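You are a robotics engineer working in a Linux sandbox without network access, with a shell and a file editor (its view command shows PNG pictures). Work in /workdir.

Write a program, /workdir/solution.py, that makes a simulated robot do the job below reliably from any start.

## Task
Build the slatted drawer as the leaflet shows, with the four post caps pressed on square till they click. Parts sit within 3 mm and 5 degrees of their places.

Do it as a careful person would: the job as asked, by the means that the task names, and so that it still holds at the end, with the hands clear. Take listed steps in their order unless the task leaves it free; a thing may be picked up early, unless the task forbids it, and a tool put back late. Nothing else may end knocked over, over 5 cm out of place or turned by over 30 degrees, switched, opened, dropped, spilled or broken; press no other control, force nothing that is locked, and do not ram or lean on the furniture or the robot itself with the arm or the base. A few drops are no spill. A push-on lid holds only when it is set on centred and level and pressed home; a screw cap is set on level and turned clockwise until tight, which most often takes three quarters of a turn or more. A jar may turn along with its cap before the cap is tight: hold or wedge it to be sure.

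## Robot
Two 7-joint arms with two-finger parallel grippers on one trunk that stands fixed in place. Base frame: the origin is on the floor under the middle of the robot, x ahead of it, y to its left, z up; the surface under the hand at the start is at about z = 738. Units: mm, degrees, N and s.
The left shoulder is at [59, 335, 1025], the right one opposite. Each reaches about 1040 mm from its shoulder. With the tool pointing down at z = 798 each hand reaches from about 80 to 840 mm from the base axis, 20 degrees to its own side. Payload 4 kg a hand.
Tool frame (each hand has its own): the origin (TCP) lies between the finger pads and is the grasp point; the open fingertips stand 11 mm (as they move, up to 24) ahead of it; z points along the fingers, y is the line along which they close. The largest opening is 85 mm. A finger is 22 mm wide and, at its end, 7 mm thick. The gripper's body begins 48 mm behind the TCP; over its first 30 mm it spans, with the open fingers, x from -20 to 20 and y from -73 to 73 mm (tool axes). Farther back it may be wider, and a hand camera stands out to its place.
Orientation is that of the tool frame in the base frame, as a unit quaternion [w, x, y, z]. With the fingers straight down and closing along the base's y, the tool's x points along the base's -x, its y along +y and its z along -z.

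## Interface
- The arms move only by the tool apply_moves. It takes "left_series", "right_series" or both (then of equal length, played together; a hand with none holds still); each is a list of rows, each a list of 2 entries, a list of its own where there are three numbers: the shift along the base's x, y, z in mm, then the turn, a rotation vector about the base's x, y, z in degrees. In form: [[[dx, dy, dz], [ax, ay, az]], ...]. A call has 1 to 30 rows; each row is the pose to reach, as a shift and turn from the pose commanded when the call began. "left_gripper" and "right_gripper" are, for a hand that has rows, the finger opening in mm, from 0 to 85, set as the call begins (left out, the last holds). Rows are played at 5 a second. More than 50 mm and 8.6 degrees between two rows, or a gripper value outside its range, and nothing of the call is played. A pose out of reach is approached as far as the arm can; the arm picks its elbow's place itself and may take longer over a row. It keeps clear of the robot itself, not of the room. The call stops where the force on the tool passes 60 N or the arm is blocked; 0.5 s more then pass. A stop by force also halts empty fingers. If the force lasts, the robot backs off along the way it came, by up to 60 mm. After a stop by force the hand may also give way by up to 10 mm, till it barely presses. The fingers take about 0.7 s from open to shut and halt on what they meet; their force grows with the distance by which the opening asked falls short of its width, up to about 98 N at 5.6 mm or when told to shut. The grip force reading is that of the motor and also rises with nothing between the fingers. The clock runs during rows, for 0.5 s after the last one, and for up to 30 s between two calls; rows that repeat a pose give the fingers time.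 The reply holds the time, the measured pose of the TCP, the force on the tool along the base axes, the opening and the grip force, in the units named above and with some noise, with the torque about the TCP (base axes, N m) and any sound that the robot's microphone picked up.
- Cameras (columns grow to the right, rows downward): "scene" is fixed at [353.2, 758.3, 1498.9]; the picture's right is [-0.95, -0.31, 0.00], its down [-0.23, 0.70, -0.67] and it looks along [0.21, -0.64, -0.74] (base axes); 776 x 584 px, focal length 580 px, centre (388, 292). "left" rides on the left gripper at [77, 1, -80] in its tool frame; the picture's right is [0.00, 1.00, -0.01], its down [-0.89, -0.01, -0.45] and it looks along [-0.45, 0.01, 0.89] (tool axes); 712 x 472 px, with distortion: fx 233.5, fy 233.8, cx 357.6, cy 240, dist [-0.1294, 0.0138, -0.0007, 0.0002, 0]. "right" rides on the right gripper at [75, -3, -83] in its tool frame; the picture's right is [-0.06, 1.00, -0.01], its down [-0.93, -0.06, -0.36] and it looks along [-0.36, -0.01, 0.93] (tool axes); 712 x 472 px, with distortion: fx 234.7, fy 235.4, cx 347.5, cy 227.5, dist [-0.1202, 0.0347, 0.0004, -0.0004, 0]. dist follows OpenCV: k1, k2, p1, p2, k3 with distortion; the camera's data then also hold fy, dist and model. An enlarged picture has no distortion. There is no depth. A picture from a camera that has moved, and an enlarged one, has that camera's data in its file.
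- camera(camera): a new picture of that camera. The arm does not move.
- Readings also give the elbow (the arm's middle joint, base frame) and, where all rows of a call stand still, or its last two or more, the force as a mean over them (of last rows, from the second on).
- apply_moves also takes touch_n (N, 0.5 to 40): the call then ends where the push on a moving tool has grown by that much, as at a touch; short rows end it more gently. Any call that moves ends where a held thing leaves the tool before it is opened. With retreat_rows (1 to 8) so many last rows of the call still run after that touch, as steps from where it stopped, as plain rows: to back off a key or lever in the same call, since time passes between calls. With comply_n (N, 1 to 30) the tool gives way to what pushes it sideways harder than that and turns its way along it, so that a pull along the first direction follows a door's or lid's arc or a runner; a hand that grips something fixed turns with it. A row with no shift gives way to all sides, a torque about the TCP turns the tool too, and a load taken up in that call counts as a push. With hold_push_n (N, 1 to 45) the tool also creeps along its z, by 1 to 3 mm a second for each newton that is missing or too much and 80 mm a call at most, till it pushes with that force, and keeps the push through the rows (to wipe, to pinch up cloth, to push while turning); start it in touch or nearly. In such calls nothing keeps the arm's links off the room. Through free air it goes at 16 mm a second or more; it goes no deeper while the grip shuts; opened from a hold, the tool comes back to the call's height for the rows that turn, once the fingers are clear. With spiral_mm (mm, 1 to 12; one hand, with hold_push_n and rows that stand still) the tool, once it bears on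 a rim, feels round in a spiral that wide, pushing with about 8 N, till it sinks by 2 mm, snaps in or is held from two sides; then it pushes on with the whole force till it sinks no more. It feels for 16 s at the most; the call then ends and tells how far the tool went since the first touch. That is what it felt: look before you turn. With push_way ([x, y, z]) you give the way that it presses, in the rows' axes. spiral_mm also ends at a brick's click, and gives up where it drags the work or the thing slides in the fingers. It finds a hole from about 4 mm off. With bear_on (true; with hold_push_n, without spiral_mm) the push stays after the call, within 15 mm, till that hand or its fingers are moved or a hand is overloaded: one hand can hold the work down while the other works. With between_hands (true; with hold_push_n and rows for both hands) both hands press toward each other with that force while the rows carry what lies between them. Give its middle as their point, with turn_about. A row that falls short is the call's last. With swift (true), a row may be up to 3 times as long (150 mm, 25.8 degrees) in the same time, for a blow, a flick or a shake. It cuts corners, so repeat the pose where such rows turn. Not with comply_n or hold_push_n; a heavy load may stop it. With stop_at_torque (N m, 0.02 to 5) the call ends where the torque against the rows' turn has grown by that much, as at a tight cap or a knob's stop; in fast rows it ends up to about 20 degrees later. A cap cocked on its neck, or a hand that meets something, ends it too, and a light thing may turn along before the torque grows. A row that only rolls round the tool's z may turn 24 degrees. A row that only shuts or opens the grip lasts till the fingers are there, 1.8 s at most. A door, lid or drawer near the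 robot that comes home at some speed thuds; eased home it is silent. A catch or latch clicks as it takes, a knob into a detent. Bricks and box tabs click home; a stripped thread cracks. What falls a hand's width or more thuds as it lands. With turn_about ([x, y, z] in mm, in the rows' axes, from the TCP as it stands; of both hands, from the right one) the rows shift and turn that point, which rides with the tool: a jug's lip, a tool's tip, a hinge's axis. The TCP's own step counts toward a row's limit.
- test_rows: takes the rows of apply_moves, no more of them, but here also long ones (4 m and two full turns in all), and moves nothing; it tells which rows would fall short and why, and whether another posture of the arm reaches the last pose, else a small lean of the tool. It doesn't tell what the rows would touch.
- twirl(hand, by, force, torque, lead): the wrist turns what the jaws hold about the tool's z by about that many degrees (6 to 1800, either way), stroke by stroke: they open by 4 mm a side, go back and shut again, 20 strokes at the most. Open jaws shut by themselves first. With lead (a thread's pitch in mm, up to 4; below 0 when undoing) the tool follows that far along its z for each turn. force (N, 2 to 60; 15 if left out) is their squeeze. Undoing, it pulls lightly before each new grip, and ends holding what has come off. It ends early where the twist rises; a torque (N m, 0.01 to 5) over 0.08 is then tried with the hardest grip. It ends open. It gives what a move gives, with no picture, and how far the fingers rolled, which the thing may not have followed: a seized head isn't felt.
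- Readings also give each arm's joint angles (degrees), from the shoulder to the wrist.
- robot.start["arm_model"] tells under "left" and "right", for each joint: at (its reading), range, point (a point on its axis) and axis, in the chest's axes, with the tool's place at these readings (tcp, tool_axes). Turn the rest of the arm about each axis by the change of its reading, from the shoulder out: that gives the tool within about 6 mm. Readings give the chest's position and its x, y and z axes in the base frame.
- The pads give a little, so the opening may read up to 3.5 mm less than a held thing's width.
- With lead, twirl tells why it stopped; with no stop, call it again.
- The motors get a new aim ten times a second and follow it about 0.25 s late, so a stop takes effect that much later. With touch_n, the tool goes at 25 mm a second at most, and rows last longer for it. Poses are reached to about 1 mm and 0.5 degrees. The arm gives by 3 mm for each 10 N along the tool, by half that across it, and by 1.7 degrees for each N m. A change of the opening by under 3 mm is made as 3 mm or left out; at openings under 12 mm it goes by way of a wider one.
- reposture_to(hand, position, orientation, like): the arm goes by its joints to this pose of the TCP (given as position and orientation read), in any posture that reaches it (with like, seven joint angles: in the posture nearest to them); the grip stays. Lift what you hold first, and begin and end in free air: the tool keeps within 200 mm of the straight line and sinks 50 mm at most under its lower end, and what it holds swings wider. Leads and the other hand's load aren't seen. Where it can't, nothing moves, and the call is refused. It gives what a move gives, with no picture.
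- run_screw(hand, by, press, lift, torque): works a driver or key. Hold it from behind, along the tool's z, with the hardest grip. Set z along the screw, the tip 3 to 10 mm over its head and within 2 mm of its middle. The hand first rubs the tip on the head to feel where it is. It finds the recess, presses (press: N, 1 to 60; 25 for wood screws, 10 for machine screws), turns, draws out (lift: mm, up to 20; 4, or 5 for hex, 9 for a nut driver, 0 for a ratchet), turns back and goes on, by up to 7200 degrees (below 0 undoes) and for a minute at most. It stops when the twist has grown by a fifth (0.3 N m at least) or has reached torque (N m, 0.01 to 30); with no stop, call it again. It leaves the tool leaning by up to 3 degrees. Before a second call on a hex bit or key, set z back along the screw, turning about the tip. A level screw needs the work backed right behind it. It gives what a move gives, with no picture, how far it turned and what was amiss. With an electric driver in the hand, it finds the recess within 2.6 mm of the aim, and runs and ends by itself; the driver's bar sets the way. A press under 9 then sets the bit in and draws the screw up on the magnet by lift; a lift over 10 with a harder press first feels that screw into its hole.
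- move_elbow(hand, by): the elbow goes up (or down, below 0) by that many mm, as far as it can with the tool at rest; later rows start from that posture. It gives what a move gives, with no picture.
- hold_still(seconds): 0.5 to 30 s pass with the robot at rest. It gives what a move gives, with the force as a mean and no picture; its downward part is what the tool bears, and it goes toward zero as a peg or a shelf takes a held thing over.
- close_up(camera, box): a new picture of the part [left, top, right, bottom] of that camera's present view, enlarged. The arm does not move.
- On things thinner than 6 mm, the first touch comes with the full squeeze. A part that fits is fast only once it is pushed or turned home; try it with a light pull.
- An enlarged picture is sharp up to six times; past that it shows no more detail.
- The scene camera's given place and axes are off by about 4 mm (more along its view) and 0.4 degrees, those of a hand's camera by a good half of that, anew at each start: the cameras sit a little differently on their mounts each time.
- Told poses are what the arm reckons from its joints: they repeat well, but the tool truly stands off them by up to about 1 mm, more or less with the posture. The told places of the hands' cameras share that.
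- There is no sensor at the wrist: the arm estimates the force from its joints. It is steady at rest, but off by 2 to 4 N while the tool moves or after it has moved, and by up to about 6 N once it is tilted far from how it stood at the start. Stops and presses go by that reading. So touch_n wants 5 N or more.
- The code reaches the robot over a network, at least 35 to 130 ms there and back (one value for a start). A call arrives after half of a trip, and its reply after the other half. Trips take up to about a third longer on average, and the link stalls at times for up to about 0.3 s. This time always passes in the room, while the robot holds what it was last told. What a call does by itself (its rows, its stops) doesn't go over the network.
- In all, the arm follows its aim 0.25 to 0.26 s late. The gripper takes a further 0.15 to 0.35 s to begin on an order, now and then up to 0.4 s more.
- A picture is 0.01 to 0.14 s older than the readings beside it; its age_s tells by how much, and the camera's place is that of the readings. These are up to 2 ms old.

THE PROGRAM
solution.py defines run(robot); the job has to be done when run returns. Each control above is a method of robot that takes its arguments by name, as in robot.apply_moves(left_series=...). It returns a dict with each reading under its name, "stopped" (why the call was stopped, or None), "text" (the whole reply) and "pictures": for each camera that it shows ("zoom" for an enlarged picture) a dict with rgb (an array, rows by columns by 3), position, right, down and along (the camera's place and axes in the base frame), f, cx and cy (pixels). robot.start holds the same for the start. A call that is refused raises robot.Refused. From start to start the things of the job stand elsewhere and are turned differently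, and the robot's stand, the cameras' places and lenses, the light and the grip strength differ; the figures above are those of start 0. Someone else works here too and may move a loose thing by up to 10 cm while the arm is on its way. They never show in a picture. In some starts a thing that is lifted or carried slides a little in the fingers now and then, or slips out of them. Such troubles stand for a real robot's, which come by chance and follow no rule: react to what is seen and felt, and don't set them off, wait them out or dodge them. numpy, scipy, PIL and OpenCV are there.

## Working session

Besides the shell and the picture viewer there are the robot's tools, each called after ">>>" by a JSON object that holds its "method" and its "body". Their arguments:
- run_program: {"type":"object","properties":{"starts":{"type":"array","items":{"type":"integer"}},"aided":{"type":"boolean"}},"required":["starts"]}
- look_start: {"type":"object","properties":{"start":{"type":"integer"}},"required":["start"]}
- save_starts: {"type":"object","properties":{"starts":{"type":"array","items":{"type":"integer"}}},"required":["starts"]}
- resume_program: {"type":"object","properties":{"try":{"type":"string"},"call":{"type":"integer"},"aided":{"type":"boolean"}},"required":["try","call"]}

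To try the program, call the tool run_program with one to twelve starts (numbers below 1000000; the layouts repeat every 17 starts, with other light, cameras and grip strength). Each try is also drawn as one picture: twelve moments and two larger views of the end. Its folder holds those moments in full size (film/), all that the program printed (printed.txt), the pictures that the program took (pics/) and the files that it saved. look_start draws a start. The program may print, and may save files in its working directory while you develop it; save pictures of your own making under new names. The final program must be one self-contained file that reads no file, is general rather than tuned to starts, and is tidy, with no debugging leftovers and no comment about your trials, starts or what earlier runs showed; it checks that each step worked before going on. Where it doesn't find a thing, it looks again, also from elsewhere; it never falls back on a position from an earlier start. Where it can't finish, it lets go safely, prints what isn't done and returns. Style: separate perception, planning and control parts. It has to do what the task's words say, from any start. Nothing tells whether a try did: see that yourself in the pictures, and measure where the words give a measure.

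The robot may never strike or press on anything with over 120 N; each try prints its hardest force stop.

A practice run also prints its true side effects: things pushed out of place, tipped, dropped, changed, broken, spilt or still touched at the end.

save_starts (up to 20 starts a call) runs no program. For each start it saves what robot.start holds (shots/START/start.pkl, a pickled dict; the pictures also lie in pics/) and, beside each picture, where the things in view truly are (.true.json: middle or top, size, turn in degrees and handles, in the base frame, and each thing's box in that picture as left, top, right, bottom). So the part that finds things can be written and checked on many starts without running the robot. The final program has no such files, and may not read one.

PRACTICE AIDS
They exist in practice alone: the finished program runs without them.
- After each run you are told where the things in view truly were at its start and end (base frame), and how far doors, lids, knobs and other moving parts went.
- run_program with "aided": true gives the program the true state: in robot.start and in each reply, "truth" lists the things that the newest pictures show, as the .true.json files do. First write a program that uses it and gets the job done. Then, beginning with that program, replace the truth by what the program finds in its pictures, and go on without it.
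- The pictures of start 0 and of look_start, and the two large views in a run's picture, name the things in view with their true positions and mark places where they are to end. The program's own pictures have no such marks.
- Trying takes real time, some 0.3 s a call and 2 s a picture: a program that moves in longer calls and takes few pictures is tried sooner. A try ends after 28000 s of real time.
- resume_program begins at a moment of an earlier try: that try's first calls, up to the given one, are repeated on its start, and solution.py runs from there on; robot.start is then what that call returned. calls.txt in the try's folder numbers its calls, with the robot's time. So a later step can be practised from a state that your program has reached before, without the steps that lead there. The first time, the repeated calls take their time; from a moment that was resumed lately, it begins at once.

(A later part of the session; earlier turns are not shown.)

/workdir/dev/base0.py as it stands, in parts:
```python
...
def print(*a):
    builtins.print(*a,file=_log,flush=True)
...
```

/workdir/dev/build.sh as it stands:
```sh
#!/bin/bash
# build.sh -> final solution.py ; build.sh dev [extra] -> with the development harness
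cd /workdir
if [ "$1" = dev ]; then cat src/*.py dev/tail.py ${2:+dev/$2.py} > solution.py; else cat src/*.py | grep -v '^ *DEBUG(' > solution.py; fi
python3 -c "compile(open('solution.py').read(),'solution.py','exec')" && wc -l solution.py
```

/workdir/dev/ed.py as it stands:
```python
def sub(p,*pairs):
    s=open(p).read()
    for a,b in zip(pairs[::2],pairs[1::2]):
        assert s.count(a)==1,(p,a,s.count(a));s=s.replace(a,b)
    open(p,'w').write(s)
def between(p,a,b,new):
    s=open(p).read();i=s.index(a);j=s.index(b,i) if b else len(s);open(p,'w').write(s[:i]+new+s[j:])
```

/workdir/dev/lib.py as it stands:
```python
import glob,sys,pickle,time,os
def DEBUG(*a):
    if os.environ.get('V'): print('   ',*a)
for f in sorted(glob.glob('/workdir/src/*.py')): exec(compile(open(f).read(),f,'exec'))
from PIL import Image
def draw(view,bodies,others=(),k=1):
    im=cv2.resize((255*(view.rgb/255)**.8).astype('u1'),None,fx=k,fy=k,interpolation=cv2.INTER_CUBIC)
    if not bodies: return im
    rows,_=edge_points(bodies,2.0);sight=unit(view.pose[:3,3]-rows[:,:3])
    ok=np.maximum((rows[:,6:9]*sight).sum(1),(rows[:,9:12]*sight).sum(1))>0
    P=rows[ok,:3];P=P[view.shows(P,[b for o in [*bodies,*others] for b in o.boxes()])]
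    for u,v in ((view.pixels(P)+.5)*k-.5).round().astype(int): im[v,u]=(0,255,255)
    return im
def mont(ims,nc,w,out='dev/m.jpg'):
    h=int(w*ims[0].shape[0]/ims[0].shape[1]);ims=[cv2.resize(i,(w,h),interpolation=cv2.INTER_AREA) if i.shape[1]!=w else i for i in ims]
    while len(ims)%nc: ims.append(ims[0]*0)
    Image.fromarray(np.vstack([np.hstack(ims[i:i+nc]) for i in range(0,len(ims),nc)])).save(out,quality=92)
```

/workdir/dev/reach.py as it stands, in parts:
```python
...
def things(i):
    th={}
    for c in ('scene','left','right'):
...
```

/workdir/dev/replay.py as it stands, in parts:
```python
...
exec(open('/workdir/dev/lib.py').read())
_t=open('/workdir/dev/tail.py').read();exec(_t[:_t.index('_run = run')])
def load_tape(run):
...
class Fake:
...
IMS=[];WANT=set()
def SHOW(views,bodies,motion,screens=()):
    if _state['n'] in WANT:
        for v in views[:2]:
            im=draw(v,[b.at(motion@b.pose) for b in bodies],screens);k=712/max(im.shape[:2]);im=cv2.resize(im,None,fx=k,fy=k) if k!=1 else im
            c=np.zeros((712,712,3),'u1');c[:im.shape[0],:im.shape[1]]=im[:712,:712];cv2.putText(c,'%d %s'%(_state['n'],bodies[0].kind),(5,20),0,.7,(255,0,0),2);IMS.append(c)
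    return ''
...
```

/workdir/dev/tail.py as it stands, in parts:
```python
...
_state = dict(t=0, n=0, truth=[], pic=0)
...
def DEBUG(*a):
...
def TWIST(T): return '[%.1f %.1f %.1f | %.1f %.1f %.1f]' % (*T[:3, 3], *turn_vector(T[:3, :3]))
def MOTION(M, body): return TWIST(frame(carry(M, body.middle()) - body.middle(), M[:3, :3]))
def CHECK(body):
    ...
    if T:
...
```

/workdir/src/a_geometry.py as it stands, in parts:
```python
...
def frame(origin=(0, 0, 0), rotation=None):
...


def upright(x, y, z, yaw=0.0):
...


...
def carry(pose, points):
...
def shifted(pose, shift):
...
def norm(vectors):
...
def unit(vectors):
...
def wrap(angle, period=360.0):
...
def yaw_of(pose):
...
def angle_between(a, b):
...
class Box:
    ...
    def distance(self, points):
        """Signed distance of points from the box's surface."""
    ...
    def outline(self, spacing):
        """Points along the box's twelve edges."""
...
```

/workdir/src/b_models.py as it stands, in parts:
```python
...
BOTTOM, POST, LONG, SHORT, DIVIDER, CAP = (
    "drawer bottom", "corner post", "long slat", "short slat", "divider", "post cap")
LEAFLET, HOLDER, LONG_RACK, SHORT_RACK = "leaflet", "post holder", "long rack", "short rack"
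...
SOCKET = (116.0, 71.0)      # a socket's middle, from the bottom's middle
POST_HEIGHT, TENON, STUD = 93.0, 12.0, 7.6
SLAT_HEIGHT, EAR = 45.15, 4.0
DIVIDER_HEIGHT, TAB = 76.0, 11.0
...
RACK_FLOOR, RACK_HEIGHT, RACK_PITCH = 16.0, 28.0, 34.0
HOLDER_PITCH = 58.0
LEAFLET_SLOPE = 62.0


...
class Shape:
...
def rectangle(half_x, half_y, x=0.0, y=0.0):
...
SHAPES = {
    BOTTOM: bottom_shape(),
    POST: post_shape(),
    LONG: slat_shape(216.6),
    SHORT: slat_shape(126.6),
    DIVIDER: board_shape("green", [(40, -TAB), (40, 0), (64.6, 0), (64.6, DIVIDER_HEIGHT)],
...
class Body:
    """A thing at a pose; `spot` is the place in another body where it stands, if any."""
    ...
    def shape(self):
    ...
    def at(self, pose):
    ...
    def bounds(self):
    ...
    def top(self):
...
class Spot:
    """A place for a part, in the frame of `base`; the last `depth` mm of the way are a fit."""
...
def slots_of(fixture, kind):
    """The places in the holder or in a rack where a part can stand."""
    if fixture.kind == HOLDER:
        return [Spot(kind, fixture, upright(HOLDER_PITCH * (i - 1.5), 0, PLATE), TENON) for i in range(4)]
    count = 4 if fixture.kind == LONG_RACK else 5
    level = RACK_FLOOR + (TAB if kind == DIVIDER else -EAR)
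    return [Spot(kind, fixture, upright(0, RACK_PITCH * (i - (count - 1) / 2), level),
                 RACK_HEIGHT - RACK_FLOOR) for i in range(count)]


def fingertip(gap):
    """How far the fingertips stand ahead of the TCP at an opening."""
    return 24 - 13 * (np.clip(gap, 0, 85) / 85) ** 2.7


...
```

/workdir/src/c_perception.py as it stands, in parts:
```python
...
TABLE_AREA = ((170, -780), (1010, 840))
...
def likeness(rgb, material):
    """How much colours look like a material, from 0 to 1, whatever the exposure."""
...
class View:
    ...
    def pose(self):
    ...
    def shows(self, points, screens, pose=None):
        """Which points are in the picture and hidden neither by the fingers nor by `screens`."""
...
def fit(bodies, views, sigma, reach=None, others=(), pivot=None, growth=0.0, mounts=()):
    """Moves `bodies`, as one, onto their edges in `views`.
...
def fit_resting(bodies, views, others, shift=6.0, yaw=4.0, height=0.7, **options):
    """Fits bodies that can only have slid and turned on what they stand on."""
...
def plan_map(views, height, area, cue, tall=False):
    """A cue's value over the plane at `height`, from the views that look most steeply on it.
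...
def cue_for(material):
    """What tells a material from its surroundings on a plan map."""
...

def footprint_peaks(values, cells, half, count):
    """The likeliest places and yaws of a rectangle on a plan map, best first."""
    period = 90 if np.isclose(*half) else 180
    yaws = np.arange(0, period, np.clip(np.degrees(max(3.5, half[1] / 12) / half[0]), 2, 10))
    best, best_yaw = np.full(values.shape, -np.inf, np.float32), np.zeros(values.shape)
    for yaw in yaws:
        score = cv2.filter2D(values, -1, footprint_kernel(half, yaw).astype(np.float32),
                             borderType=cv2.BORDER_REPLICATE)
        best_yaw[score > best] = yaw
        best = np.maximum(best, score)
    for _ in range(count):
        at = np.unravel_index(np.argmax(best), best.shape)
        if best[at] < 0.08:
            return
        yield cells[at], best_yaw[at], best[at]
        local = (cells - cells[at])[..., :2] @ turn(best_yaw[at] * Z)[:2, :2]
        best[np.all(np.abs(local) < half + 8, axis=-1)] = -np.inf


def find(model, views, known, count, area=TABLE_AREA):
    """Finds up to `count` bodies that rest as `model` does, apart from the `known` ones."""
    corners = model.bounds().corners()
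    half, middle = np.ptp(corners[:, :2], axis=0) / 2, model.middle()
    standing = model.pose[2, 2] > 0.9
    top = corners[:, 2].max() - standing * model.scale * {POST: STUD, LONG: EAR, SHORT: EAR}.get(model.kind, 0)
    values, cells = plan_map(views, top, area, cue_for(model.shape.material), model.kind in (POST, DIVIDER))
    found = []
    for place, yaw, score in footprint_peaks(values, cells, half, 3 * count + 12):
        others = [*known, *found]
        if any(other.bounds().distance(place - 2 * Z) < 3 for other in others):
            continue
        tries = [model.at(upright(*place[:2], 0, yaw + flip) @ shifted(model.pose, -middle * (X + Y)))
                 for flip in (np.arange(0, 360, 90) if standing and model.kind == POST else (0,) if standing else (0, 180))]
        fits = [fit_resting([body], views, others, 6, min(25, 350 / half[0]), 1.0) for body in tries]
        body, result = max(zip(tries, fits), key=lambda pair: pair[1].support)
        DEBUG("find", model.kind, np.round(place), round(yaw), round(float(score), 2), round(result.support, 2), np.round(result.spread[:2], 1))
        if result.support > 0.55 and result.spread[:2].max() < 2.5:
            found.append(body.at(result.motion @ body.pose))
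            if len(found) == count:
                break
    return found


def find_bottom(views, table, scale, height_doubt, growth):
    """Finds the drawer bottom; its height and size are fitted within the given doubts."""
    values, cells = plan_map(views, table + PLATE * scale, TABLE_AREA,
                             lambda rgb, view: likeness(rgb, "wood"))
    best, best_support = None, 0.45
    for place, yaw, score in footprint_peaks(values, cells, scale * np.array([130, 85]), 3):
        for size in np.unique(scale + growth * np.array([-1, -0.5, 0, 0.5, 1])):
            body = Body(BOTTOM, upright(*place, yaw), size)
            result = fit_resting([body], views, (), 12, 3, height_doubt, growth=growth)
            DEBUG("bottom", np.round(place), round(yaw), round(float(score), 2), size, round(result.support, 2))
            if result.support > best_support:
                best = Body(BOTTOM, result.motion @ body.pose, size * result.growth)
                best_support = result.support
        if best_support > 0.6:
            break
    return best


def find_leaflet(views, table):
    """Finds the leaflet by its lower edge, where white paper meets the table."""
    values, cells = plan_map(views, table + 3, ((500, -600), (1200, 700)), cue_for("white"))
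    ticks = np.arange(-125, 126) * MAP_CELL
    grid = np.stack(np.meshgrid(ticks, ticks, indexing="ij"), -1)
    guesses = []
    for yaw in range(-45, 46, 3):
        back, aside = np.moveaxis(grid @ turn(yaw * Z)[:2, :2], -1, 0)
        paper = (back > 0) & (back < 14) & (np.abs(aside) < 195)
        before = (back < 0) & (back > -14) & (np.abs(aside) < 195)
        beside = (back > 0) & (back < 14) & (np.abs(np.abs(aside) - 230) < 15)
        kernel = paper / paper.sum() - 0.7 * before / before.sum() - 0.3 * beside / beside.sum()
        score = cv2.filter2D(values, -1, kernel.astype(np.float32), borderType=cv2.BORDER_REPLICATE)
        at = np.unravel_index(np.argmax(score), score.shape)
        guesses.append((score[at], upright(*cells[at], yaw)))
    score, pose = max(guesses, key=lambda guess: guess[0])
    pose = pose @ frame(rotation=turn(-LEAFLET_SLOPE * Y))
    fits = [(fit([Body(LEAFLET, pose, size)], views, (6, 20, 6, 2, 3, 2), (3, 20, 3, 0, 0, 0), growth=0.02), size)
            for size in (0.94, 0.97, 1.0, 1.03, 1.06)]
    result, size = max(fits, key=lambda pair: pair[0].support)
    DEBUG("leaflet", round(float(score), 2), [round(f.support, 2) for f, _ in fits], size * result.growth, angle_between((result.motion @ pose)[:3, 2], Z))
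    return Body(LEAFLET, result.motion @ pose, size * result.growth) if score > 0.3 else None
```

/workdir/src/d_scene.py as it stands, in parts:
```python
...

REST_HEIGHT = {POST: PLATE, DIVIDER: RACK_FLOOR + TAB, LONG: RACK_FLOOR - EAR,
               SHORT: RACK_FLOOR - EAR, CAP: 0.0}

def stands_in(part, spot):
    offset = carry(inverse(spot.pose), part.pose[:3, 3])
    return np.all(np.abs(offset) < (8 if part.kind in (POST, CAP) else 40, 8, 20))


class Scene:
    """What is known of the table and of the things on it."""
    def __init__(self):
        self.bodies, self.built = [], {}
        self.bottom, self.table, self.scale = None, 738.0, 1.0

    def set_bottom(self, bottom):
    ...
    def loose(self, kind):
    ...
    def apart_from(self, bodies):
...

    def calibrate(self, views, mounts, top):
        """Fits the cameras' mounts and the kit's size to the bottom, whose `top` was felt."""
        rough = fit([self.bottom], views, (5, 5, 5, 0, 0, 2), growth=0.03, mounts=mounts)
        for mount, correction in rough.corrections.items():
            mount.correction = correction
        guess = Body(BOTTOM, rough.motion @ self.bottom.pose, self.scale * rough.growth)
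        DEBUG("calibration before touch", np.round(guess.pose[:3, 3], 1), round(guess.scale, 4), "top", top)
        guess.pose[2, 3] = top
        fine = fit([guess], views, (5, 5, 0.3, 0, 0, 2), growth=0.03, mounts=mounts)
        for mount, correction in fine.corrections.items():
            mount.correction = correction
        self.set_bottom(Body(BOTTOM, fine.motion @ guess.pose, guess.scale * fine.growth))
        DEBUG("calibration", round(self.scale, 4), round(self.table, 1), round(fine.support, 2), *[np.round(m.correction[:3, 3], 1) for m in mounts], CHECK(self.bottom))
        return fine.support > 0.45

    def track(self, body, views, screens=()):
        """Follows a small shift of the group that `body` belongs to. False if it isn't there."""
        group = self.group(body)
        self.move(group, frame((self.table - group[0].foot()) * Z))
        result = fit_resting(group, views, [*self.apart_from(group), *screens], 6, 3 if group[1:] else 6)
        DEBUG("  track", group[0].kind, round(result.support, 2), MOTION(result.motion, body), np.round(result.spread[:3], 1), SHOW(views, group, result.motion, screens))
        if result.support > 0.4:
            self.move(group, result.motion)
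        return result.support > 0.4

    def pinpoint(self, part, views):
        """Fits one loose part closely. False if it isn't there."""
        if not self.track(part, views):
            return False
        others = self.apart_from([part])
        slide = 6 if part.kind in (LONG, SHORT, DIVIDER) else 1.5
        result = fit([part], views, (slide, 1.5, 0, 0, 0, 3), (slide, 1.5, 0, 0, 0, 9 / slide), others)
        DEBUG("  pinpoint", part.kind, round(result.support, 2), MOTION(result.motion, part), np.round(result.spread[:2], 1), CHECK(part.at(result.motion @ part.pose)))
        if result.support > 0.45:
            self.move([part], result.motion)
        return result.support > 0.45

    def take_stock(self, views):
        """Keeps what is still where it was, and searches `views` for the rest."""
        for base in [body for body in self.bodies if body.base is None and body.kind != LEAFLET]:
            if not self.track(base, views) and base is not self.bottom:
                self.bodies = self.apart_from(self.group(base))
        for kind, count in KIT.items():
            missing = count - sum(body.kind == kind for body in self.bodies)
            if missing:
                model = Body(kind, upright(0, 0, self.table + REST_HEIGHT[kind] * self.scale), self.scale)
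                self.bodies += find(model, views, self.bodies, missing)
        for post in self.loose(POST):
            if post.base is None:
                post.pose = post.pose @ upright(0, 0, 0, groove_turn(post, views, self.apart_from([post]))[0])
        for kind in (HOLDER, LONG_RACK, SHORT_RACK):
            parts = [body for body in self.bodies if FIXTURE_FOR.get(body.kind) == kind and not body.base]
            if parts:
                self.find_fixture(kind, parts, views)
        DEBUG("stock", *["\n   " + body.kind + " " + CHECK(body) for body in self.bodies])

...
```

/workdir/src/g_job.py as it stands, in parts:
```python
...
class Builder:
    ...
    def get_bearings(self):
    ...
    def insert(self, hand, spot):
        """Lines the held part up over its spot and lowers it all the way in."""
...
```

```bash
cd /workdir && python3 - <<'EOF'
exec(open('dev/ed.py').read())
between('src/d_scene.py','    def calibrate','    def track','''    def calibrate(self, views, mounts, top):
        """Fits the cameras' mounts and the kit's size to the bottom, whose `top` was felt.

        Each view alone puts the bottom somewhere; the mounts' shifts and the size that
        reconcile these places are the start for a fit to all views at once.
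        """
        count = 4 + 3 * len(mounts)
        rows = [np.eye(count)[2:3] * 3, np.eye(count)[3:] / 4]
        values, yaws = [[3 * top], np.zeros(count - 3)], []
        for view in views:
            if view.shows(self.bottom.bounds().outline(20), []).mean() > 0.55:
                alone = fit([self.bottom], [view], (9, 9, 9, 0.1, 0.1, 1), (12, 12, 15, 0, 0, 0))
                seen = alone.motion @ self.bottom.pose
                DEBUG("  alone", round(alone.support, 2), MOTION(alone.motion, self.bottom))
                if alone.support > 0.6:
                    rows.append(np.column_stack([np.eye(3), view.pose[:3, 3] - seen[:3, 3],
                                                 *[-view.pose[:3, :3] * (view.mount is m) for m in mounts]]))
                    values.append(seen[:3, 3])
                    yaws.append(wrap(yaw_of(seen) - yaw_of(self.bottom.pose)))
        if len(yaws) < 4:
            return False
        rows, values, weights = np.vstack(rows), np.concatenate(values), 1.0
        for _ in range(6):
            answer = np.linalg.lstsq((rows.T * weights).T, values * weights)[0]
            weights = 1 / np.sqrt(1 + ((rows @ answer - values) / 2) ** 2)
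        for mount, shift in zip(mounts, answer[4:].reshape(-1, 3)):
            mount.correction = mount.correction @ frame(shift)
        guess = Body(BOTTOM, upright(*answer[:2], top, yaw_of(self.bottom.pose) + np.median(yaws)),
                     self.scale * (1 + answer[3]))
        DEBUG("calibration start", round(guess.scale, 4), np.round(answer, 1), "top", top)
        fine = fit([guess], views, (5, 5, 0.3, 0, 0, 2), growth=0.03, mounts=mounts)
        for mount, correction in fine.corrections.items():
            mount.correction = correction
        self.set_bottom(Body(BOTTOM, fine.motion @ guess.pose, guess.scale * fine.growth))
        DEBUG("calibration", round(self.scale, 4), round(self.table, 1), round(fine.support, 2), *[TWIST(m.correction) for m in mounts], CHECK(self.bottom), TRUESCALE())
        return fine.support > 0.45

''')
sub('dev/tail.py','def SHOW','''def TRUESCALE(): return ['true %.4f %s' % (sum(t['size'][:2]) / 430, t['foot_top_z']) for t in _state['truth'] if t['name'] == BOTTOM]
def SHOW''')
EOF
python3 dev/replay.py 007_start12 | grep -v " find \| bottom \[" | cut -c1-200 | grep -v "^   [a-z]" > /tmp/a & python3 dev/replay.py 007_start4 | grep "corner post\|calib\|fixt"; wait; cat /tmp/a
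```

```text
 55   92.5 calibration start 1.0553 [ 3.902e+02 -5.350e+01  7.618e+02  0.000e+00  1.900e+00  4.000e-01
 55   92.5 calibration 1.0551 742.8 0.94 [2.8 0.2 0.6 | -0.0 -0.2 0.1] [0.2 -2.2 2.0 | -0.1 0.1 0.2] err(0.3 -0.4 -0.3, 0.1 tilt 0) ['true 1.0581 [743.0, 762.0]']
 55   92.5 find corner post [ 396. -664.  860.] 70 0.62 0.22 [0.6 1.3]
 55   92.5 find corner post [ 326. -738.  860.] 80 0.62 0.72 [1.4 0.7]
 55   92.5 find corner post [ 480. -318.  860.] 80 0.57 0.91 [0.2 0.2]
 55   92.5 find corner post [ 450. -436.  860.] 80 0.54 0.89 [0.2 0.3]
 55   92.5 find corner post [ 358. -696.  860.] 10 0.52 0.46 [1.4 1.3]
 55   92.5 find corner post [ 724. -688.  860.] 20 0.5 0.22 [1.2 2.1]
 55   92.5 find corner post [ 466. -378.  860.] 80 0.49 0.92 [0.2 0.2]
 55   92.5 fixture post holder 1.29 [91.7  6.9 18. ]
 55   92.5 fixture long rack 4.78 [-0.3 51.4 11.7] [-0.4 17.5 11.8] [ -0.4 -16.6  11.7] [ -0.4 -50.7  11.6]
 55   92.5 fixture short rack 5.8 [  0.3 -68.4  26.8] [-0.  34.2 11.7] [ 0.  68.3 11.8] [-0.   0.4 11.8] [  0.1 -34.   11.8]
   corner post at(334 -739 808, -116) 
   corner post err(0.1 0.3 -0.5, -0.6 tilt 0) 
   corner post err(0.7 -0.4 -0.8, -0.6 tilt 0) 
   corner post err(-0.3 -0.5 -0.8, 0.3 tilt 0) 
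 55   92.5 TRANSFER corner post right tilt 0 cost 1.6 seat [-116.   71.    0.]
  2   10.2    ! reposture_to 
 34   45.9 leaflet 0.61 [np.float64(0.81), np.float64(0.81), np.float64(0.8), np.float64(0.78), np.float64(0.87)] 1.0710551046493786 59.51974425467179
 56  102.0   alone 0.82 [-0.3 -4.6 -0.5 | -0.0 0.0 0.1]
 56  102.0   alone 1.0 [0.6 -0.1 -0.5 | -0.0 -0.0 0.0]
 56  102.0   alone 1.0 [1.4 1.3 -0.5 | 0.0 -0.0 -0.0]
 56  102.0   alone 1.0 [0.6 0.9 0.1 | 0.0 -0.0 -0.0]
 56  102.0   alone 1.0 [-0.1 -0.2 -0.2 | 0.0 0.0 0.0]
 56  102.0   alone 0.98 [0.1 -0.5 0.2 | -0.0 -0.0 0.0]
 56  102.0   alone 0.89 [-4.3 -0.9 3.1 | 0.0 -0.0 -0.1]
 56  102.0   alone 0.87 [-5.0 0.0 2.2 | 0.0 0.0 0.0]
 56  102.0   alone 0.93 [-1.9 -3.3 3.1 | -0.0 -0.1 0.0]
 56  102.0   alone 0.95 [-2.3 -4.1 3.7 | -0.1 0.0 -0.0]
 56  102.0   alone 0.93 [-4.0 -0.7 3.0 | 0.0 -0.0 0.1]
 56  102.0   alone 0.92 [-1.4 -0.6 3.5 | 0.0 -0.1 -0.0]
 56  102.0   alone 0.92 [-0.4 -5.5 1.2 | 0.0 -0.1 -0.0]
 56  102.0   alone 0.89 [2.5 -0.2 3.0 | 0.1 -0.0 -0.0]
 56  102.0   alone 0.89 [-0.3 2.7 0.2 | 0.0 -0.0 0.0]
 56  102.0   alone 0.88 [-7.6 -3.1 -0.5 | 0.1 -0.0 0.1]
 56  102.0 calibration start 0.9659 [ 4.471e+02  1.170e+02  7.583e+02 -0.000e+00  4.500e+00  4.000e-01
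 -4.200e+00  1.300e+00  1.000e-01 -1.600e+00] top 758.4
 56  102.0 calibration 0.9669 740.8 0.95 [4.6 0.7 -4.4 | 0.1 0.0 -0.2] [0.6 0.2 -1.8 | -0.0 0.2 -0.1] err(-0.9 0.8 -1.0, 0.3 tilt 0) ['true 0.9698 [741.0, 758.0]']
 56  102.0   track drawer bottom 0.94 [-0.0 0.0 -0.0 | 0.1 -0.0 0.0] [0.1 0.1 0.1] 
 56  102.0 fixture post holder 4.9 [-88.2  -0.4  18.1] [-29.9  -0.2  18.5] [86.7 -0.2 18.5] [28.  -0.3 18.2]
 56  102.0 fixture long rack 4.9 [-0.8 17.3 12.1] [ -0.6 -17.1  12.1] [ -0.7 -50.9  12.2] [-0.7 51.2 12. ]
 56  102.0 fixture short rack 5.88 [ -0.  -68.4  26.5] [-0.  33.8 12.1] [-0.1 67.8 12.1] [ 0.1 -0.1 12. ] [ -0.  -34.   12.2]
 56  102.0 stock 
 56  102.0 TRANSFER corner post left tilt 10 cost 2.4 seat [-116.  -71.    0.]
 59  126.4   track post holder 0.95 [-0.0 0.8 0.4 | -0.0 0.0 0.2] [0.1 0.1 0.4] 
 59  126.4   pinpoint corner post 0.9 [0.0 0.0 0.0 | 0.0 0.0 -0.2] [0.1 0.2] err(0.3 0.4 0.9, -0.3 tilt 0)
 62  132.4   gripped corner post 25.7 25.1 47.0
 66  142.2   load corner post 0.91 [0.9 0.4 0.6 | -0.6 -0.8 0.0] [0.7 0.2 0.9 0.2 0.3 0.3]  err(-2.3 1.5 0.8, 0.3 tilt 2)
 66  142.2   track drawer bottom 0.97 [-0.2 1.3 -0.1 | 0.0 0.0 0.1] [0.2 0.1 0.3] 
 68  145.8   inserted corner post short by -1.0 [-0.4  0.2] [-0.7, 0.7, 5.0]
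 71  149.2   track drawer bottom 0.93 [1.5 1.4 -0.1 | -0.0 -0.1 0.1] [0.1 0.1 0.2] 
 71  149.2   placed corner post 0.98 [0.3 0.9 -3.1 | -0.2 0.1 -0.3] err(-0.3 2.9 1.2, 0.5 tilt 0)
 71  149.2 TRANSFER corner post right tilt 0 cost 0.9 seat [-116.   71.    0.]
 75  162.5   track post holder 0.98 [0.1 -0.5 -0.0 | 0.2 -0.1 -0.1] [0.2 0.1 0.2] 
 75  162.5   pinpoint corner post 0.98 [-0.0 -0.3 -0.0 | 0.0 0.0 -0.0] [0.2 0.1] err(0.3 -0.2 0.8, -0.4 tilt 0)
 78  168.5   gripped corner post 25.7 25.1 46.6
 82  178.3   load corner post 0.94 [0.0 -0.3 1.0 | -0.4 -0.6 -0.1] [0.6 0.1 0.6 0.2 0.4 0.3]  err(-0.7 -0.1 0.2, -0.8 tilt 1)
 82  178.3   track drawer bottom 0.95 [0.4 -2.2 -0.2 | -0.0 0.0 -0.0] [0.1 0.1 0.2] 
 84  181.7   inserted corner post short by -2.3 [-0.1  0.3] [-0.7, 0.0, 3.6]
 87  184.9   track drawer bottom 0.9 [0.2 -0.1 -0.2 | -0.0 -0.1 0.1] [0.1 0.2 0.2] 
 87  184.9   placed corner post 0.99 [-0.0 0.4 -2.2 | 0.3 0.6 -0.0] err(-0.4 -1.4 1.3, -0.3 tilt 0)
 87  184.9 TRANSFER corner post right tilt 0 cost 0.8 seat [116. -71.   0.]
 89  191.3   track post holder 0.95 [-0.5 -0.8 1.0 | -0.1 0.1 -0.1] [0.1 0.  0.3] 
 89  191.3   pinpoint corner post 0.93 [0.0 1.1 0.0 | 0.0 0.0 -0.2] [0.2 0.1] err(0.0 -0.1 1.1, -0.2 tilt 0)
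 92  197.3   gripped corner post 25.1 25.1 46.7
 96  207.0   load corner post 0.99 [-0.0 -0.2 0.2 | -0.2 -0.7 0.0] [0.6 0.1 0.7 0.2 0.3 0.3]  err(-0.2 0.4 0.0, 0.4 tilt 1)
 96  207.0   track drawer bottom 0.95 [-0.0 1.0 -0.6 | -0.1 0.1 -0.0] [0.1 0.1 0.2] 
 98  210.4   inserted corner post short by -0.8 [ 0.2 -0.7] [-1.2, -1.2, 3.1]
101  214.0   track drawer bottom 0.93 [1.0 1.1 -0.6 | -0.1 0.3 -0.5] [0.1 0.1 0.2] 
101  214.0   placed corner post 0.99 [1.0 0.5 -1.6 | 0.2 0.1 -0.5] err(-0.6 0.7 0.5, 1.1 tilt 0)
101  214.0 TRANSFER corner post right tilt 0 cost 0.8 seat [116.  71.   0.]
103  218.3   track post holder 0.96 [0.5 0.9 1.5 | -0.3 0.1 0.2] [0.1 0.1 0.2] 
103  218.3   pinpoint corner post 0.92 [0.7 -0.1 -0.0 | 0.0 0.0 1.0] [0.1 0.2] err(1.3 -0.8 1.7, 0.4 tilt 0)
106  224.3   gripped corner post 25.1 25.1 46.8
109  231.1   load corner post 0.95 [-1.4 -0.4 1.6 | 0.1 -0.7 -0.1] [0.7 0.1 0.8 0.2 0.5 0.3]  err(0.2 1.3 0.9, -0.3 tilt 0)
109  231.1   track drawer bottom 0.96 [-0.4 -0.2 -0.5 | -0.0 -0.0 0.2] [0.1 0.2 0.3] 
111  234.4   inserted corner post short by -1.9 [0.2 0.2] [-0.3, -0.3, 4.8]
114  237.9   track drawer bottom 0.9 [0.4 -0.3 -0.7 | -0.0 0.1 0.1] [0.1 0.2 0.3] 
114  237.9   placed corner post 0.97 [0.4 0.4 -2.1 | -0.5 -0.2 0.1] err(-0.2 -1.0 1.1, 0.4 tilt 0)
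114  237.9 TRANSFER short slat left tilt 0 cost 3.1 seat [116.   0.   0.]
118  251.5   track short rack 0.95 [-0.6 1.0 -0.6 | 0.0 -0.1 -0.0] [0.1 0.1 0.1] 
118  251.5   pinpoint short slat 0.98 [-0.1 0.2 -0.0 | -0.0 -0.0 0.1] [0.3 0.1] err(-1.7 1.2 -0.3, 0.1 tilt 0)
121  257.0   gripped short slat 7.6 7.7 46.4
125  266.7   load short slat 0.94 [0.0 0.2 -0.7 | 0.1 -0.5 0.2] [0.6 0.2 1.9 0.3 0.9 0.2]  err(-0.6 -0.2 -0.8, 0.5 tilt 0)
125  266.7   track drawer bottom 0.92 [-1.0 1.1 -0.1 | 0.1 0.0 -0.0] [0.1 0.1 0.2] 
127  269.5   inserted short slat short by 84.6 [1.3 2.5] [0.2, -0.2, 1.7]
129  270.7   load short slat 0.9 [-0.1 -0.0 -1.3 | 0.1 -0.1 0.1] [0.6 0.2 1.8 0.3 0.8 0.2]  err(-0.8 -0.4 -0.4, 0.0 tilt 2)
129  270.7   track drawer bottom 0.9 [0.1 0.2 -0.4 | 0.1 -0.0 -0.0] [0.1 0.1 0.2] 
131  273.5   inserted short slat short by 85.8 [0.8 1.2] [0.3, 0.5, 1.6]
133  274.7   load short slat 0.89 [0.3 0.0 -0.1 | 0.1 0.0 0.0] [0.6 0.2 1.8 0.3 0.9 0.2]  err(-0.4 0.4 1.4, -0.1 tilt 2)
133  274.7   track drawer bottom 0.92 [0.1 -0.2 -0.4 | 0.0 -0.0 -0.0] [0.1 0.1 0.2] 
135  277.5   inserted short slat short by 86.3 [0.6 1. ] [0.0, 1.1, 0.7]
END a short slat does not go in
```

```bash
cd /workdir && cat > dev/t5.py <<'EOF'
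exec(open('dev/replay.py').read())
_log=open('/dev/null','w')
keep={}
ts=Scene.take_stock
def ts2(s,views): keep['v']=views;ts(s,views)
Scene.take_stock=ts2
R=Fake(sys.argv[1]);B=Builder(R);B.get_bearings();S=B.scene;V=keep['v']
def level(body,z):
    sh=body.shape;E=[e for e in sh.edges if abs(e.start[2]-z)<.01 and abs(e.end[2]-z)<.01]
    SHAPES['tmp']=Shape(sh.material,sh.boxes,E);b=Body('tmp',body.pose,body.scale)
    r=fit([b],V,(2,2,3,0,0,1),None,S.apart_from([body]));return round((carry(r.motion@b.pose,[0,0,z*b.scale])[2]-S.table)/b.scale,1)
for k,zs in((BOTTOM,(0,-18)),(HOLDER,(0,18)),(POST,(0,POST_HEIGHT)),(LONG,(0,SLAT_HEIGHT-4,SLAT_HEIGHT)),(SHORT,(SLAT_HEIGHT-4,SLAT_HEIGHT)),(DIVIDER,(76,)),(LONG_RACK,(0,28)),(SHORT_RACK,(0,28)),(CAP,(0,14))):
    print(k,*[(z,[float(level(b,z)) for b in S.loose(k)]) for z in zs])
EOF
python3 dev/t5.py 007_start12 > /tmp/a & python3 dev/t5.py 007_start4; wait; cat /tmp/a
python3 - <<'EOF'
import sys;sys.path.insert(0,'/workdir/dev')
from reach import *
D={}
for i in range(35):
    T=things(i);b=[t for t in T if t['name']=='drawer bottom'][0];s=sum(b['size'][:2])/430;tz=(b['centre'][2]+sum(b['foot_top_z']))/3-9*s
    for t in T: D.setdefault(t['name'],[]).append([(t['foot_top_z'][0]-tz)/s,(t['centre'][2]-tz)/s,(t['foot_top_z'][1]-tz)/s])
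for k,v in D.items(): print(k,np.round(np.mean(v,0),2))
EOF
```

```text
drawer bottom (0, [18.1]) (-18, [1.0])
post holder (0, [0.2]) (18, [16.8])
corner post (0, [18.0, 19.2, 19.9, 19.4]) (93.0, [111.5, 110.5, 110.4, 110.4])
long slat (0, [12.6, 12.2, 12.6, 12.3]) (41.15, [52.7, 52.8, 52.6, 52.7]) (45.15, [56.7, 56.8, 56.5, 56.7])
short slat (41.15, [52.9, 52.7, 53.0, 52.9]) (45.15, [57.0, 56.4, 56.8, 57.2])
divider (76, [102.9])
long rack (0, [0.5]) (28, [27.0])
short rack (0, [0.0]) (28, [27.2])
post cap (0, [1.2, -0.9, -0.2]) (14, [15.9, 11.9, 14.3])
drawer bottom (0, [18.3]) (-18, [0.9])
post holder (0, [2.5]) (18, [19.5])
corner post (0, [19.6, 19.4, 19.2, 19.3]) (93.0, [111.1, 111.2, 110.7, 110.7])
long slat (0, [13.3, 12.6, 12.8, 13.1]) (41.15, [53.1, 53.5, 53.5, 52.9]) (45.15, [57.0, 57.3, 57.2, 56.8])
short slat (41.15, [52.9, 53.2, 52.8, 53.0]) (45.15, [57.0, 57.2, 56.9, 56.9])
divider (76, [102.6])
long rack (0, [1.9]) (28, [27.6])
short rack (0, [1.0]) (28, [27.8])
post cap (0, [-1.0, 3.7, -0.3, -0.1]) (14, [13.2, 15.3, 13.2, 14.7])
drawer bottom [-0.1   9.02 18.08]
corner post [  5.98  62.35 118.67]
long slat [11.95 34.42 57.1 ]
short slat [11.95 34.42 57.1 ]
divider [ 16.11  59.53 102.96]
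post cap [ 0.05  7.   13.97]
```

```bash
cd /workdir && python3 - <<'EOF'
exec(open('dev/ed.py').read())
sub('src/b_models.py',"POST_HEIGHT, TENON, STUD = 93.0, 12.0, 7.6","POST_HEIGHT, TENON, STUD = 92.1, 12.5, 8.0",
"HOLDER_PITCH = 58.0\n","HOLDER_FLOOR, HOLDER_PITCH = 6.0, 58.0\n",
"LEAFLET_SLOPE = 62.0\n","LEAFLET_SLOPE = 60.0\nREST_HEIGHT = {POST: HOLDER_FLOOR + TENON, DIVIDER: RACK_FLOOR + TAB, LONG: RACK_FLOOR - EAR,\n               SHORT: RACK_FLOOR - EAR, CAP: 0.0}      # of a part's origin, as the kit is laid out\n")
between('src/b_models.py','    if fixture.kind == HOLDER:','def fingertip','''    if fixture.kind == HOLDER:
        places = [(HOLDER_PITCH * (i - 1.5), 0) for i in range(4)]
    else:
        count = 4 if fixture.kind == LONG_RACK else 5
        places = [(0, RACK_PITCH * (i - (count - 1) / 2)) for i in range(count)]
    return [Spot(kind, fixture, upright(x, y, REST_HEIGHT[kind]), TENON) for x, y in places]


''')
between('src/d_scene.py','REST_HEIGHT = {','def stands_in','')
between('src/c_perception.py','def find(model','def find_bottom','''def within(outline, places):
    """How far places lie inside a convex, anticlockwise outline."""
    sides = unit(np.roll(outline, -1, axis=0) - outline)
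    inward = np.column_stack([-sides[:, 1], sides[:, 0]])
    return (places[..., :2] @ inward.T - (outline * inward).sum(1)).min(axis=-1)


def find_table(views, height, inside):
    """The outline of the table top that surrounds the place `inside`."""
    values, cells = plan_map(views, height, TABLE_AREA, lambda rgb, view: likeness(rgb, "table"))
    solid = cv2.morphologyEx(np.uint8(cv2.blur(values, (7, 7)) > 0.5), cv2.MORPH_OPEN, np.ones((11, 11)))
    labels = cv2.connectedComponents(solid)[1]
    around = np.unique(labels[(norm(cells[..., :2] - inside[:2]) < 300) & (labels > 0)])
    if not len(around):
        return np.array(rectangle(*np.ptp(TABLE_AREA, axis=0) / 2, *np.mean(TABLE_AREA, axis=0)))
    return cv2.convexHull(np.float32(cells[np.isin(labels, around)][:, :2]))[:, 0]


def find(model, views, known, count, outline):
    """Finds up to `count` bodies that rest as `model` does within `outline`, besides the `known`."""
    corners = model.bounds().corners()
    half, middle = np.ptp(corners[:, :2], axis=0) / 2, model.middle()
    standing = model.pose[2, 2] > 0.9
    crest = {POST: STUD, LONG: EAR, SHORT: EAR}.get(model.kind, 0) * model.scale * standing
    values, cells = plan_map(views, model.top() - crest, TABLE_AREA, cue_for(model.shape.material),
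                             standing and model.kind in (POST, DIVIDER))
    flips = (0, 180) if not standing else (0, 90, 180, 270) if model.kind == POST else (0,)
    allowed = within(outline, cells) > 0
    for other in known:
        allowed &= other.bounds().distance(cells - 2 * Z) > 3
    found = {}
    for place, yaw in footprint_peaks(values, cells, half, 2 * count + 10, allowed):
        for flip in flips:
            body = model.at(upright(*place[:2], 0, yaw + flip) @ shifted(model.pose, -middle * (X + Y)))
            rivals = [other for other in found if other.bounds().distance(body.middle()) < 10]
            result = fit_resting([body], views, [*known, *(found.keys() - rivals)], 6, min(25, 350 / half[0]))
            merit = result.support - 0.15 * result.spread[:2].max()
            DEBUG("find", model.kind, np.round(place), round(yaw + flip), round(result.support, 2), np.round(result.spread[:2], 1))
            if merit > max([0.48] + [found[other] for other in rivals]):
                found = {other: found[other] for other in found if other not in rivals}
                found[body.at(result.motion @ body.pose)] = merit
        if sum(merit > 0.68 for merit in found.values()) >= count:
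            break
    return sorted(found, key=found.get, reverse=True)[:count]


''')
sub('src/c_perception.py',"def footprint_peaks(values, cells, half, count):","def footprint_peaks(values, cells, half, count, allowed=True):",
"    for _ in range(count):\n        at = np.unr","    best = np.where(allowed, best, -np.inf)\n    for _ in range(count):\n        at = np.unr",
"yield cells[at], best_yaw[at], best[at]","yield cells[at], best_yaw[at]",
"for place, yaw, score in footprint_peaks(values, cells, scale","for place, yaw in footprint_peaks(values, cells, scale",
'''            DEBUG("bottom", np.round(place), round(yaw), round(float(score), 2), size, round(result.support, 2))\n''','',
'[round(f.support, 2) for f, _ in fits], size * result.growth, angle_between((result.motion @ pose)[:3, 2], Z))','np.round([f.support for f, _ in fits], 2), round(size * result.growth, 2), round(angle_between((result.motion @ pose)[:3, 2], Z), 1))')
sub('src/d_scene.py',"find(model, views, self.bodies, missing)","find(model, views, self.bodies, missing, self.outline)",
'''searches `views` for the rest."""
''','''searches `views` for the rest."""
        if self.outline is None:
            self.outline = find_table(views, self.table, self.bottom.middle())
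''',"        self.bottom, self.table, self.scale = None, 738.0, 1.0\n","        self.bottom, self.scale = None, 1.0\n        self.table, self.outline = 738.0, None\n")
EOF
dev/build.sh dev
```

```text
1667 solution.py
```

>>> {"method": "run_program", "body": {"starts": [12,4,1], "aided": true}}

```text
start 12: the program ran to its end; ended at 344 s after 169 calls; force stops 0; side effects: sd short is still touched; picture: runs/008_start12/film.png
truly, at the start (base frame, mm): drawer bottom middle [448.0, 116.0, 750.0], turned -5.0 degrees; corner post middle [532.0, -189.0, 801.0], turned -10.0 degrees; corner post middle [522.0, -245.0, 801.0], turned -100.0 degrees; corner post middle [512.0, -300.0, 801.0], turned -106.0 degrees; corner post middle [502.0, -355.0, 801.0], turned 83.0 degrees; long slat middle [426.0, 353.0, 774.0], turned 115.0 degrees; long slat middle [455.0, 367.0, 774.0], turned 115.0 degrees; long slat middle [485.0, 381.0, 774.0], turned 115.0 degrees; long slat middle [515.0, 395.0, 774.0], turned 115.0 degrees; short slat middle [613.0, 349.0, 774.0], turned 105.0 degrees; short slat middle [645.0, 357.0, 774.0], turned 105.0 degrees; short slat middle [677.0, 366.0, 774.0], turned 105.0 degrees; short slat middle [708.0, 374.0, 774.0], turned 105.0 degrees; divider middle [740.0, 383.0, 799.0], turned 105.0 degrees; post cap middle [512.0, -436.0, 748.0], turned -17.0 degrees; post cap middle [403.0, -69.0, 748.0], turned -146.0 degrees
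truly, at the end (base frame, mm): drawer bottom middle [449.0, 118.0, 750.0], turned -5.0 degrees; corner post middle [566.0, 177.0, 800.0], turned 175.0 degrees; corner post middle [332.0, 59.0, 800.0], turned -5.0 degrees; corner post middle [555.0, 41.0, 800.0], turned 85.0 degrees; corner post middle [343.0, 195.0, 800.0], turned -95.0 degrees; long slat middle [426.0, 353.0, 774.0], turned 115.0 degrees; long slat middle [444.0, 50.0, 780.0], turned 175.0 degrees; long slat middle [485.0, 381.0, 774.0], turned 115.0 degrees; long slat middle [515.0, 395.0, 774.0], turned 115.0 degrees; short slat middle [561.0, 111.0, 884.0], turned -95.0 degrees; short slat middle [337.0, 127.0, 780.0], turned -95.0 degrees; short slat middle [676.0, 366.0, 774.0], turned 105.0 degrees; short slat middle [708.0, 374.0, 774.0], turned 105.0 degrees; divider middle [740.0, 383.0, 799.0], turned 105.0 degrees; post cap middle [512.0, -436.0, 748.0], turned -17.0 degrees; post cap middle [403.0, -69.0, 748.0], turned -146.0 degrees
~~~~~~~~~~~^^^^^^^^^^^^^^^^^^^^^^^^^^^^^^^^^^^^^
  File "solution.py", line 1552, in transfer
    self.insert(hand, way.spot)
    ~~~~~~~~~~~^^^^^^^^^^^^^^^^
  File "solution.py", line 1537, in insert
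    raise Trouble(f"a {spot.kind} does not go in")
<run_path>.Trouble: a short slat does not go in

start 4: the program ran to its end; ended at 500 s after 256 calls; force stops 0; side effects: none; picture: runs/008_start4/film.png
truly, at the start (base frame, mm): drawer bottom middle [390.0, -53.0, 752.0], turned -92.0 degrees; corner post middle [492.0, -258.0, 809.0], turned -13.0 degrees; corner post middle [478.0, -318.0, 809.0], turned -103.0 degrees; corner post middle [464.0, -377.0, 809.0], turned 171.0 degrees; corner post middle [449.0, -437.0, 809.0], turned -16.0 degrees; long slat middle [319.0, 236.0, 779.0], turned 85.0 degrees; long slat middle [355.0, 233.0, 779.0], turned 85.0 degrees; long slat middle [391.0, 230.0, 779.0], turned -95.0 degrees; long slat middle [427.0, 226.0, 779.0], turned 85.0 degrees; short slat middle [519.0, 246.0, 779.0], turned 82.0 degrees; short slat middle [554.0, 241.0, 779.0], turned 82.0 degrees; short slat middle [590.0, 235.0, 779.0], turned 82.0 degrees; short slat middle [626.0, 230.0, 779.0], turned 82.0 degrees; divider middle [661.0, 225.0, 806.0], turned 82.0 degrees; post cap middle [302.0, -359.0, 750.0], turned 94.0 degrees; post cap middle [257.0, -265.0, 750.0], turned -178.0 degrees
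truly, at the end (base frame, mm): drawer bottom middle [391.0, -52.0, 752.0], turned -92.0 degrees; corner post middle [313.0, -172.0, 807.0], turned -2.0 degrees; corner post middle [320.0, 72.0, 807.0], turned -92.0 degrees; corner post middle [469.0, 67.0, 807.0], turned 179.0 degrees; corner post middle [462.0, -177.0, 807.0], turned 88.0 degrees; long slat middle [317.0, -50.0, 786.0], turned 88.0 degrees; long slat middle [466.0, -54.0, 786.0], turned 88.0 degrees; long slat middle [316.0, -50.0, 833.0], turned -92.0 degrees; long slat middle [466.0, -54.0, 833.0], turned 88.0 degrees; short slat middle [387.0, -175.0, 786.0], turned 178.0 degrees; short slat middle [394.0, 69.0, 786.0], turned 178.0 degrees; short slat middle [388.0, -175.0, 833.0], turned 178.0 degrees; short slat middle [394.0, 69.0, 833.0], turned 178.0 degrees; divider middle [391.0, -53.0, 795.0], turned 178.0 degrees; post cap middle [302.0, -359.0, 750.0], turned 94.0 degrees; post cap middle [257.0, -265.0, 750.0], turned -178.0 degrees
File "solution.py", line 1549, in transfer
    hand.load = self.seize(hand, part, way.grip)
                ~~~~~~~~~~^^^^^^^^^^^^^^^^^^^^^^
  File "solution.py", line 1490, in seize
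    raise Trouble(f"a {part.kind} is not where it was seen")
<run_path>.Trouble: a post cap is not where it was seen

start 1: the program ran to its end; ended at 188 s after 101 calls; force stops 0; side effects: sd post is still touched; picture: runs/008_start1/film.png
truly, at the start (base frame, mm): drawer bottom middle [581.0, 165.0, 746.0], turned -70.0 degrees; corner post middle [488.0, 8.0, 796.0], turned 11.0 degrees; corner post middle [498.0, -46.0, 796.0], turned -164.0 degrees; corner post middle [508.0, -99.0, 796.0], turned 7.0 degrees; corner post middle [518.0, -153.0, 796.0], turned 99.0 degrees; long slat middle [383.0, 415.0, 769.0], turned 104.0 degrees; long slat middle [414.0, 423.0, 769.0], turned 104.0 degrees; long slat middle [445.0, 431.0, 769.0], turned 104.0 degrees; long slat middle [475.0, 438.0, 769.0], turned -76.0 degrees; short slat middle [598.0, 427.0, 769.0], turned 96.0 degrees; short slat middle [630.0, 430.0, 769.0], turned 96.0 degrees; short slat middle [661.0, 433.0, 769.0], turned 96.0 degrees; short slat middle [693.0, 436.0, 769.0], turned 96.0 degrees; divider middle [726.0, 426.0, 793.0], turned 96.0 degrees; post cap middle [423.0, 184.0, 744.0], turned -98.0 degrees; post cap middle [607.0, -162.0, 744.0], turned 21.0 degrees
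truly, at the end (base frame, mm): drawer bottom middle [581.0, 167.0, 746.0], turned -70.0 degrees; corner post middle [606.0, 291.0, 794.0], turned -160.0 degrees; corner post middle [482.0, 246.0, 794.0], turned -70.0 degrees; corner post middle [681.0, 87.0, 824.0], turned 110.0 degrees; corner post middle [518.0, -153.0, 796.0], turned 100.0 degrees; long slat middle [383.0, 415.0, 769.0], turned 104.0 degrees; long slat middle [414.0, 423.0, 769.0], turned 104.0 degrees; long slat middle [445.0, 431.0, 769.0], turned 104.0 degrees; long slat middle [475.0, 438.0, 769.0], turned -76.0 degrees; short slat middle [598.0, 427.0, 769.0], turned 96.0 degrees; short slat middle [630.0, 430.0, 769.0], turned 96.0 degrees; short slat middle [661.0, 433.0, 769.0], turned 96.0 degrees; short slat middle [693.0, 436.0, 769.0], turned 96.0 degrees; divider middle [726.0, 426.0, 793.0], turned 96.0 degrees; post cap middle [423.0, 184.0, 744.0], turned -98.0 degrees; post cap middle [607.0, -162.0, 744.0], turned 21.0 degrees
~~~~~~~~~~^^^^^^^^^^^^^^^^^^^^^^^^^^^^^^^^^^^^^
  File "solution.py", line 1552, in transfer
    self.insert(hand, way.spot)
    ~~~~~~~~~~~^^^^^^^^^^^^^^^^
  File "solution.py", line 1537, in insert
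    raise Trouble(f"a {spot.kind} does not go in")
<run_path>.Trouble: a corner post does not go in
```

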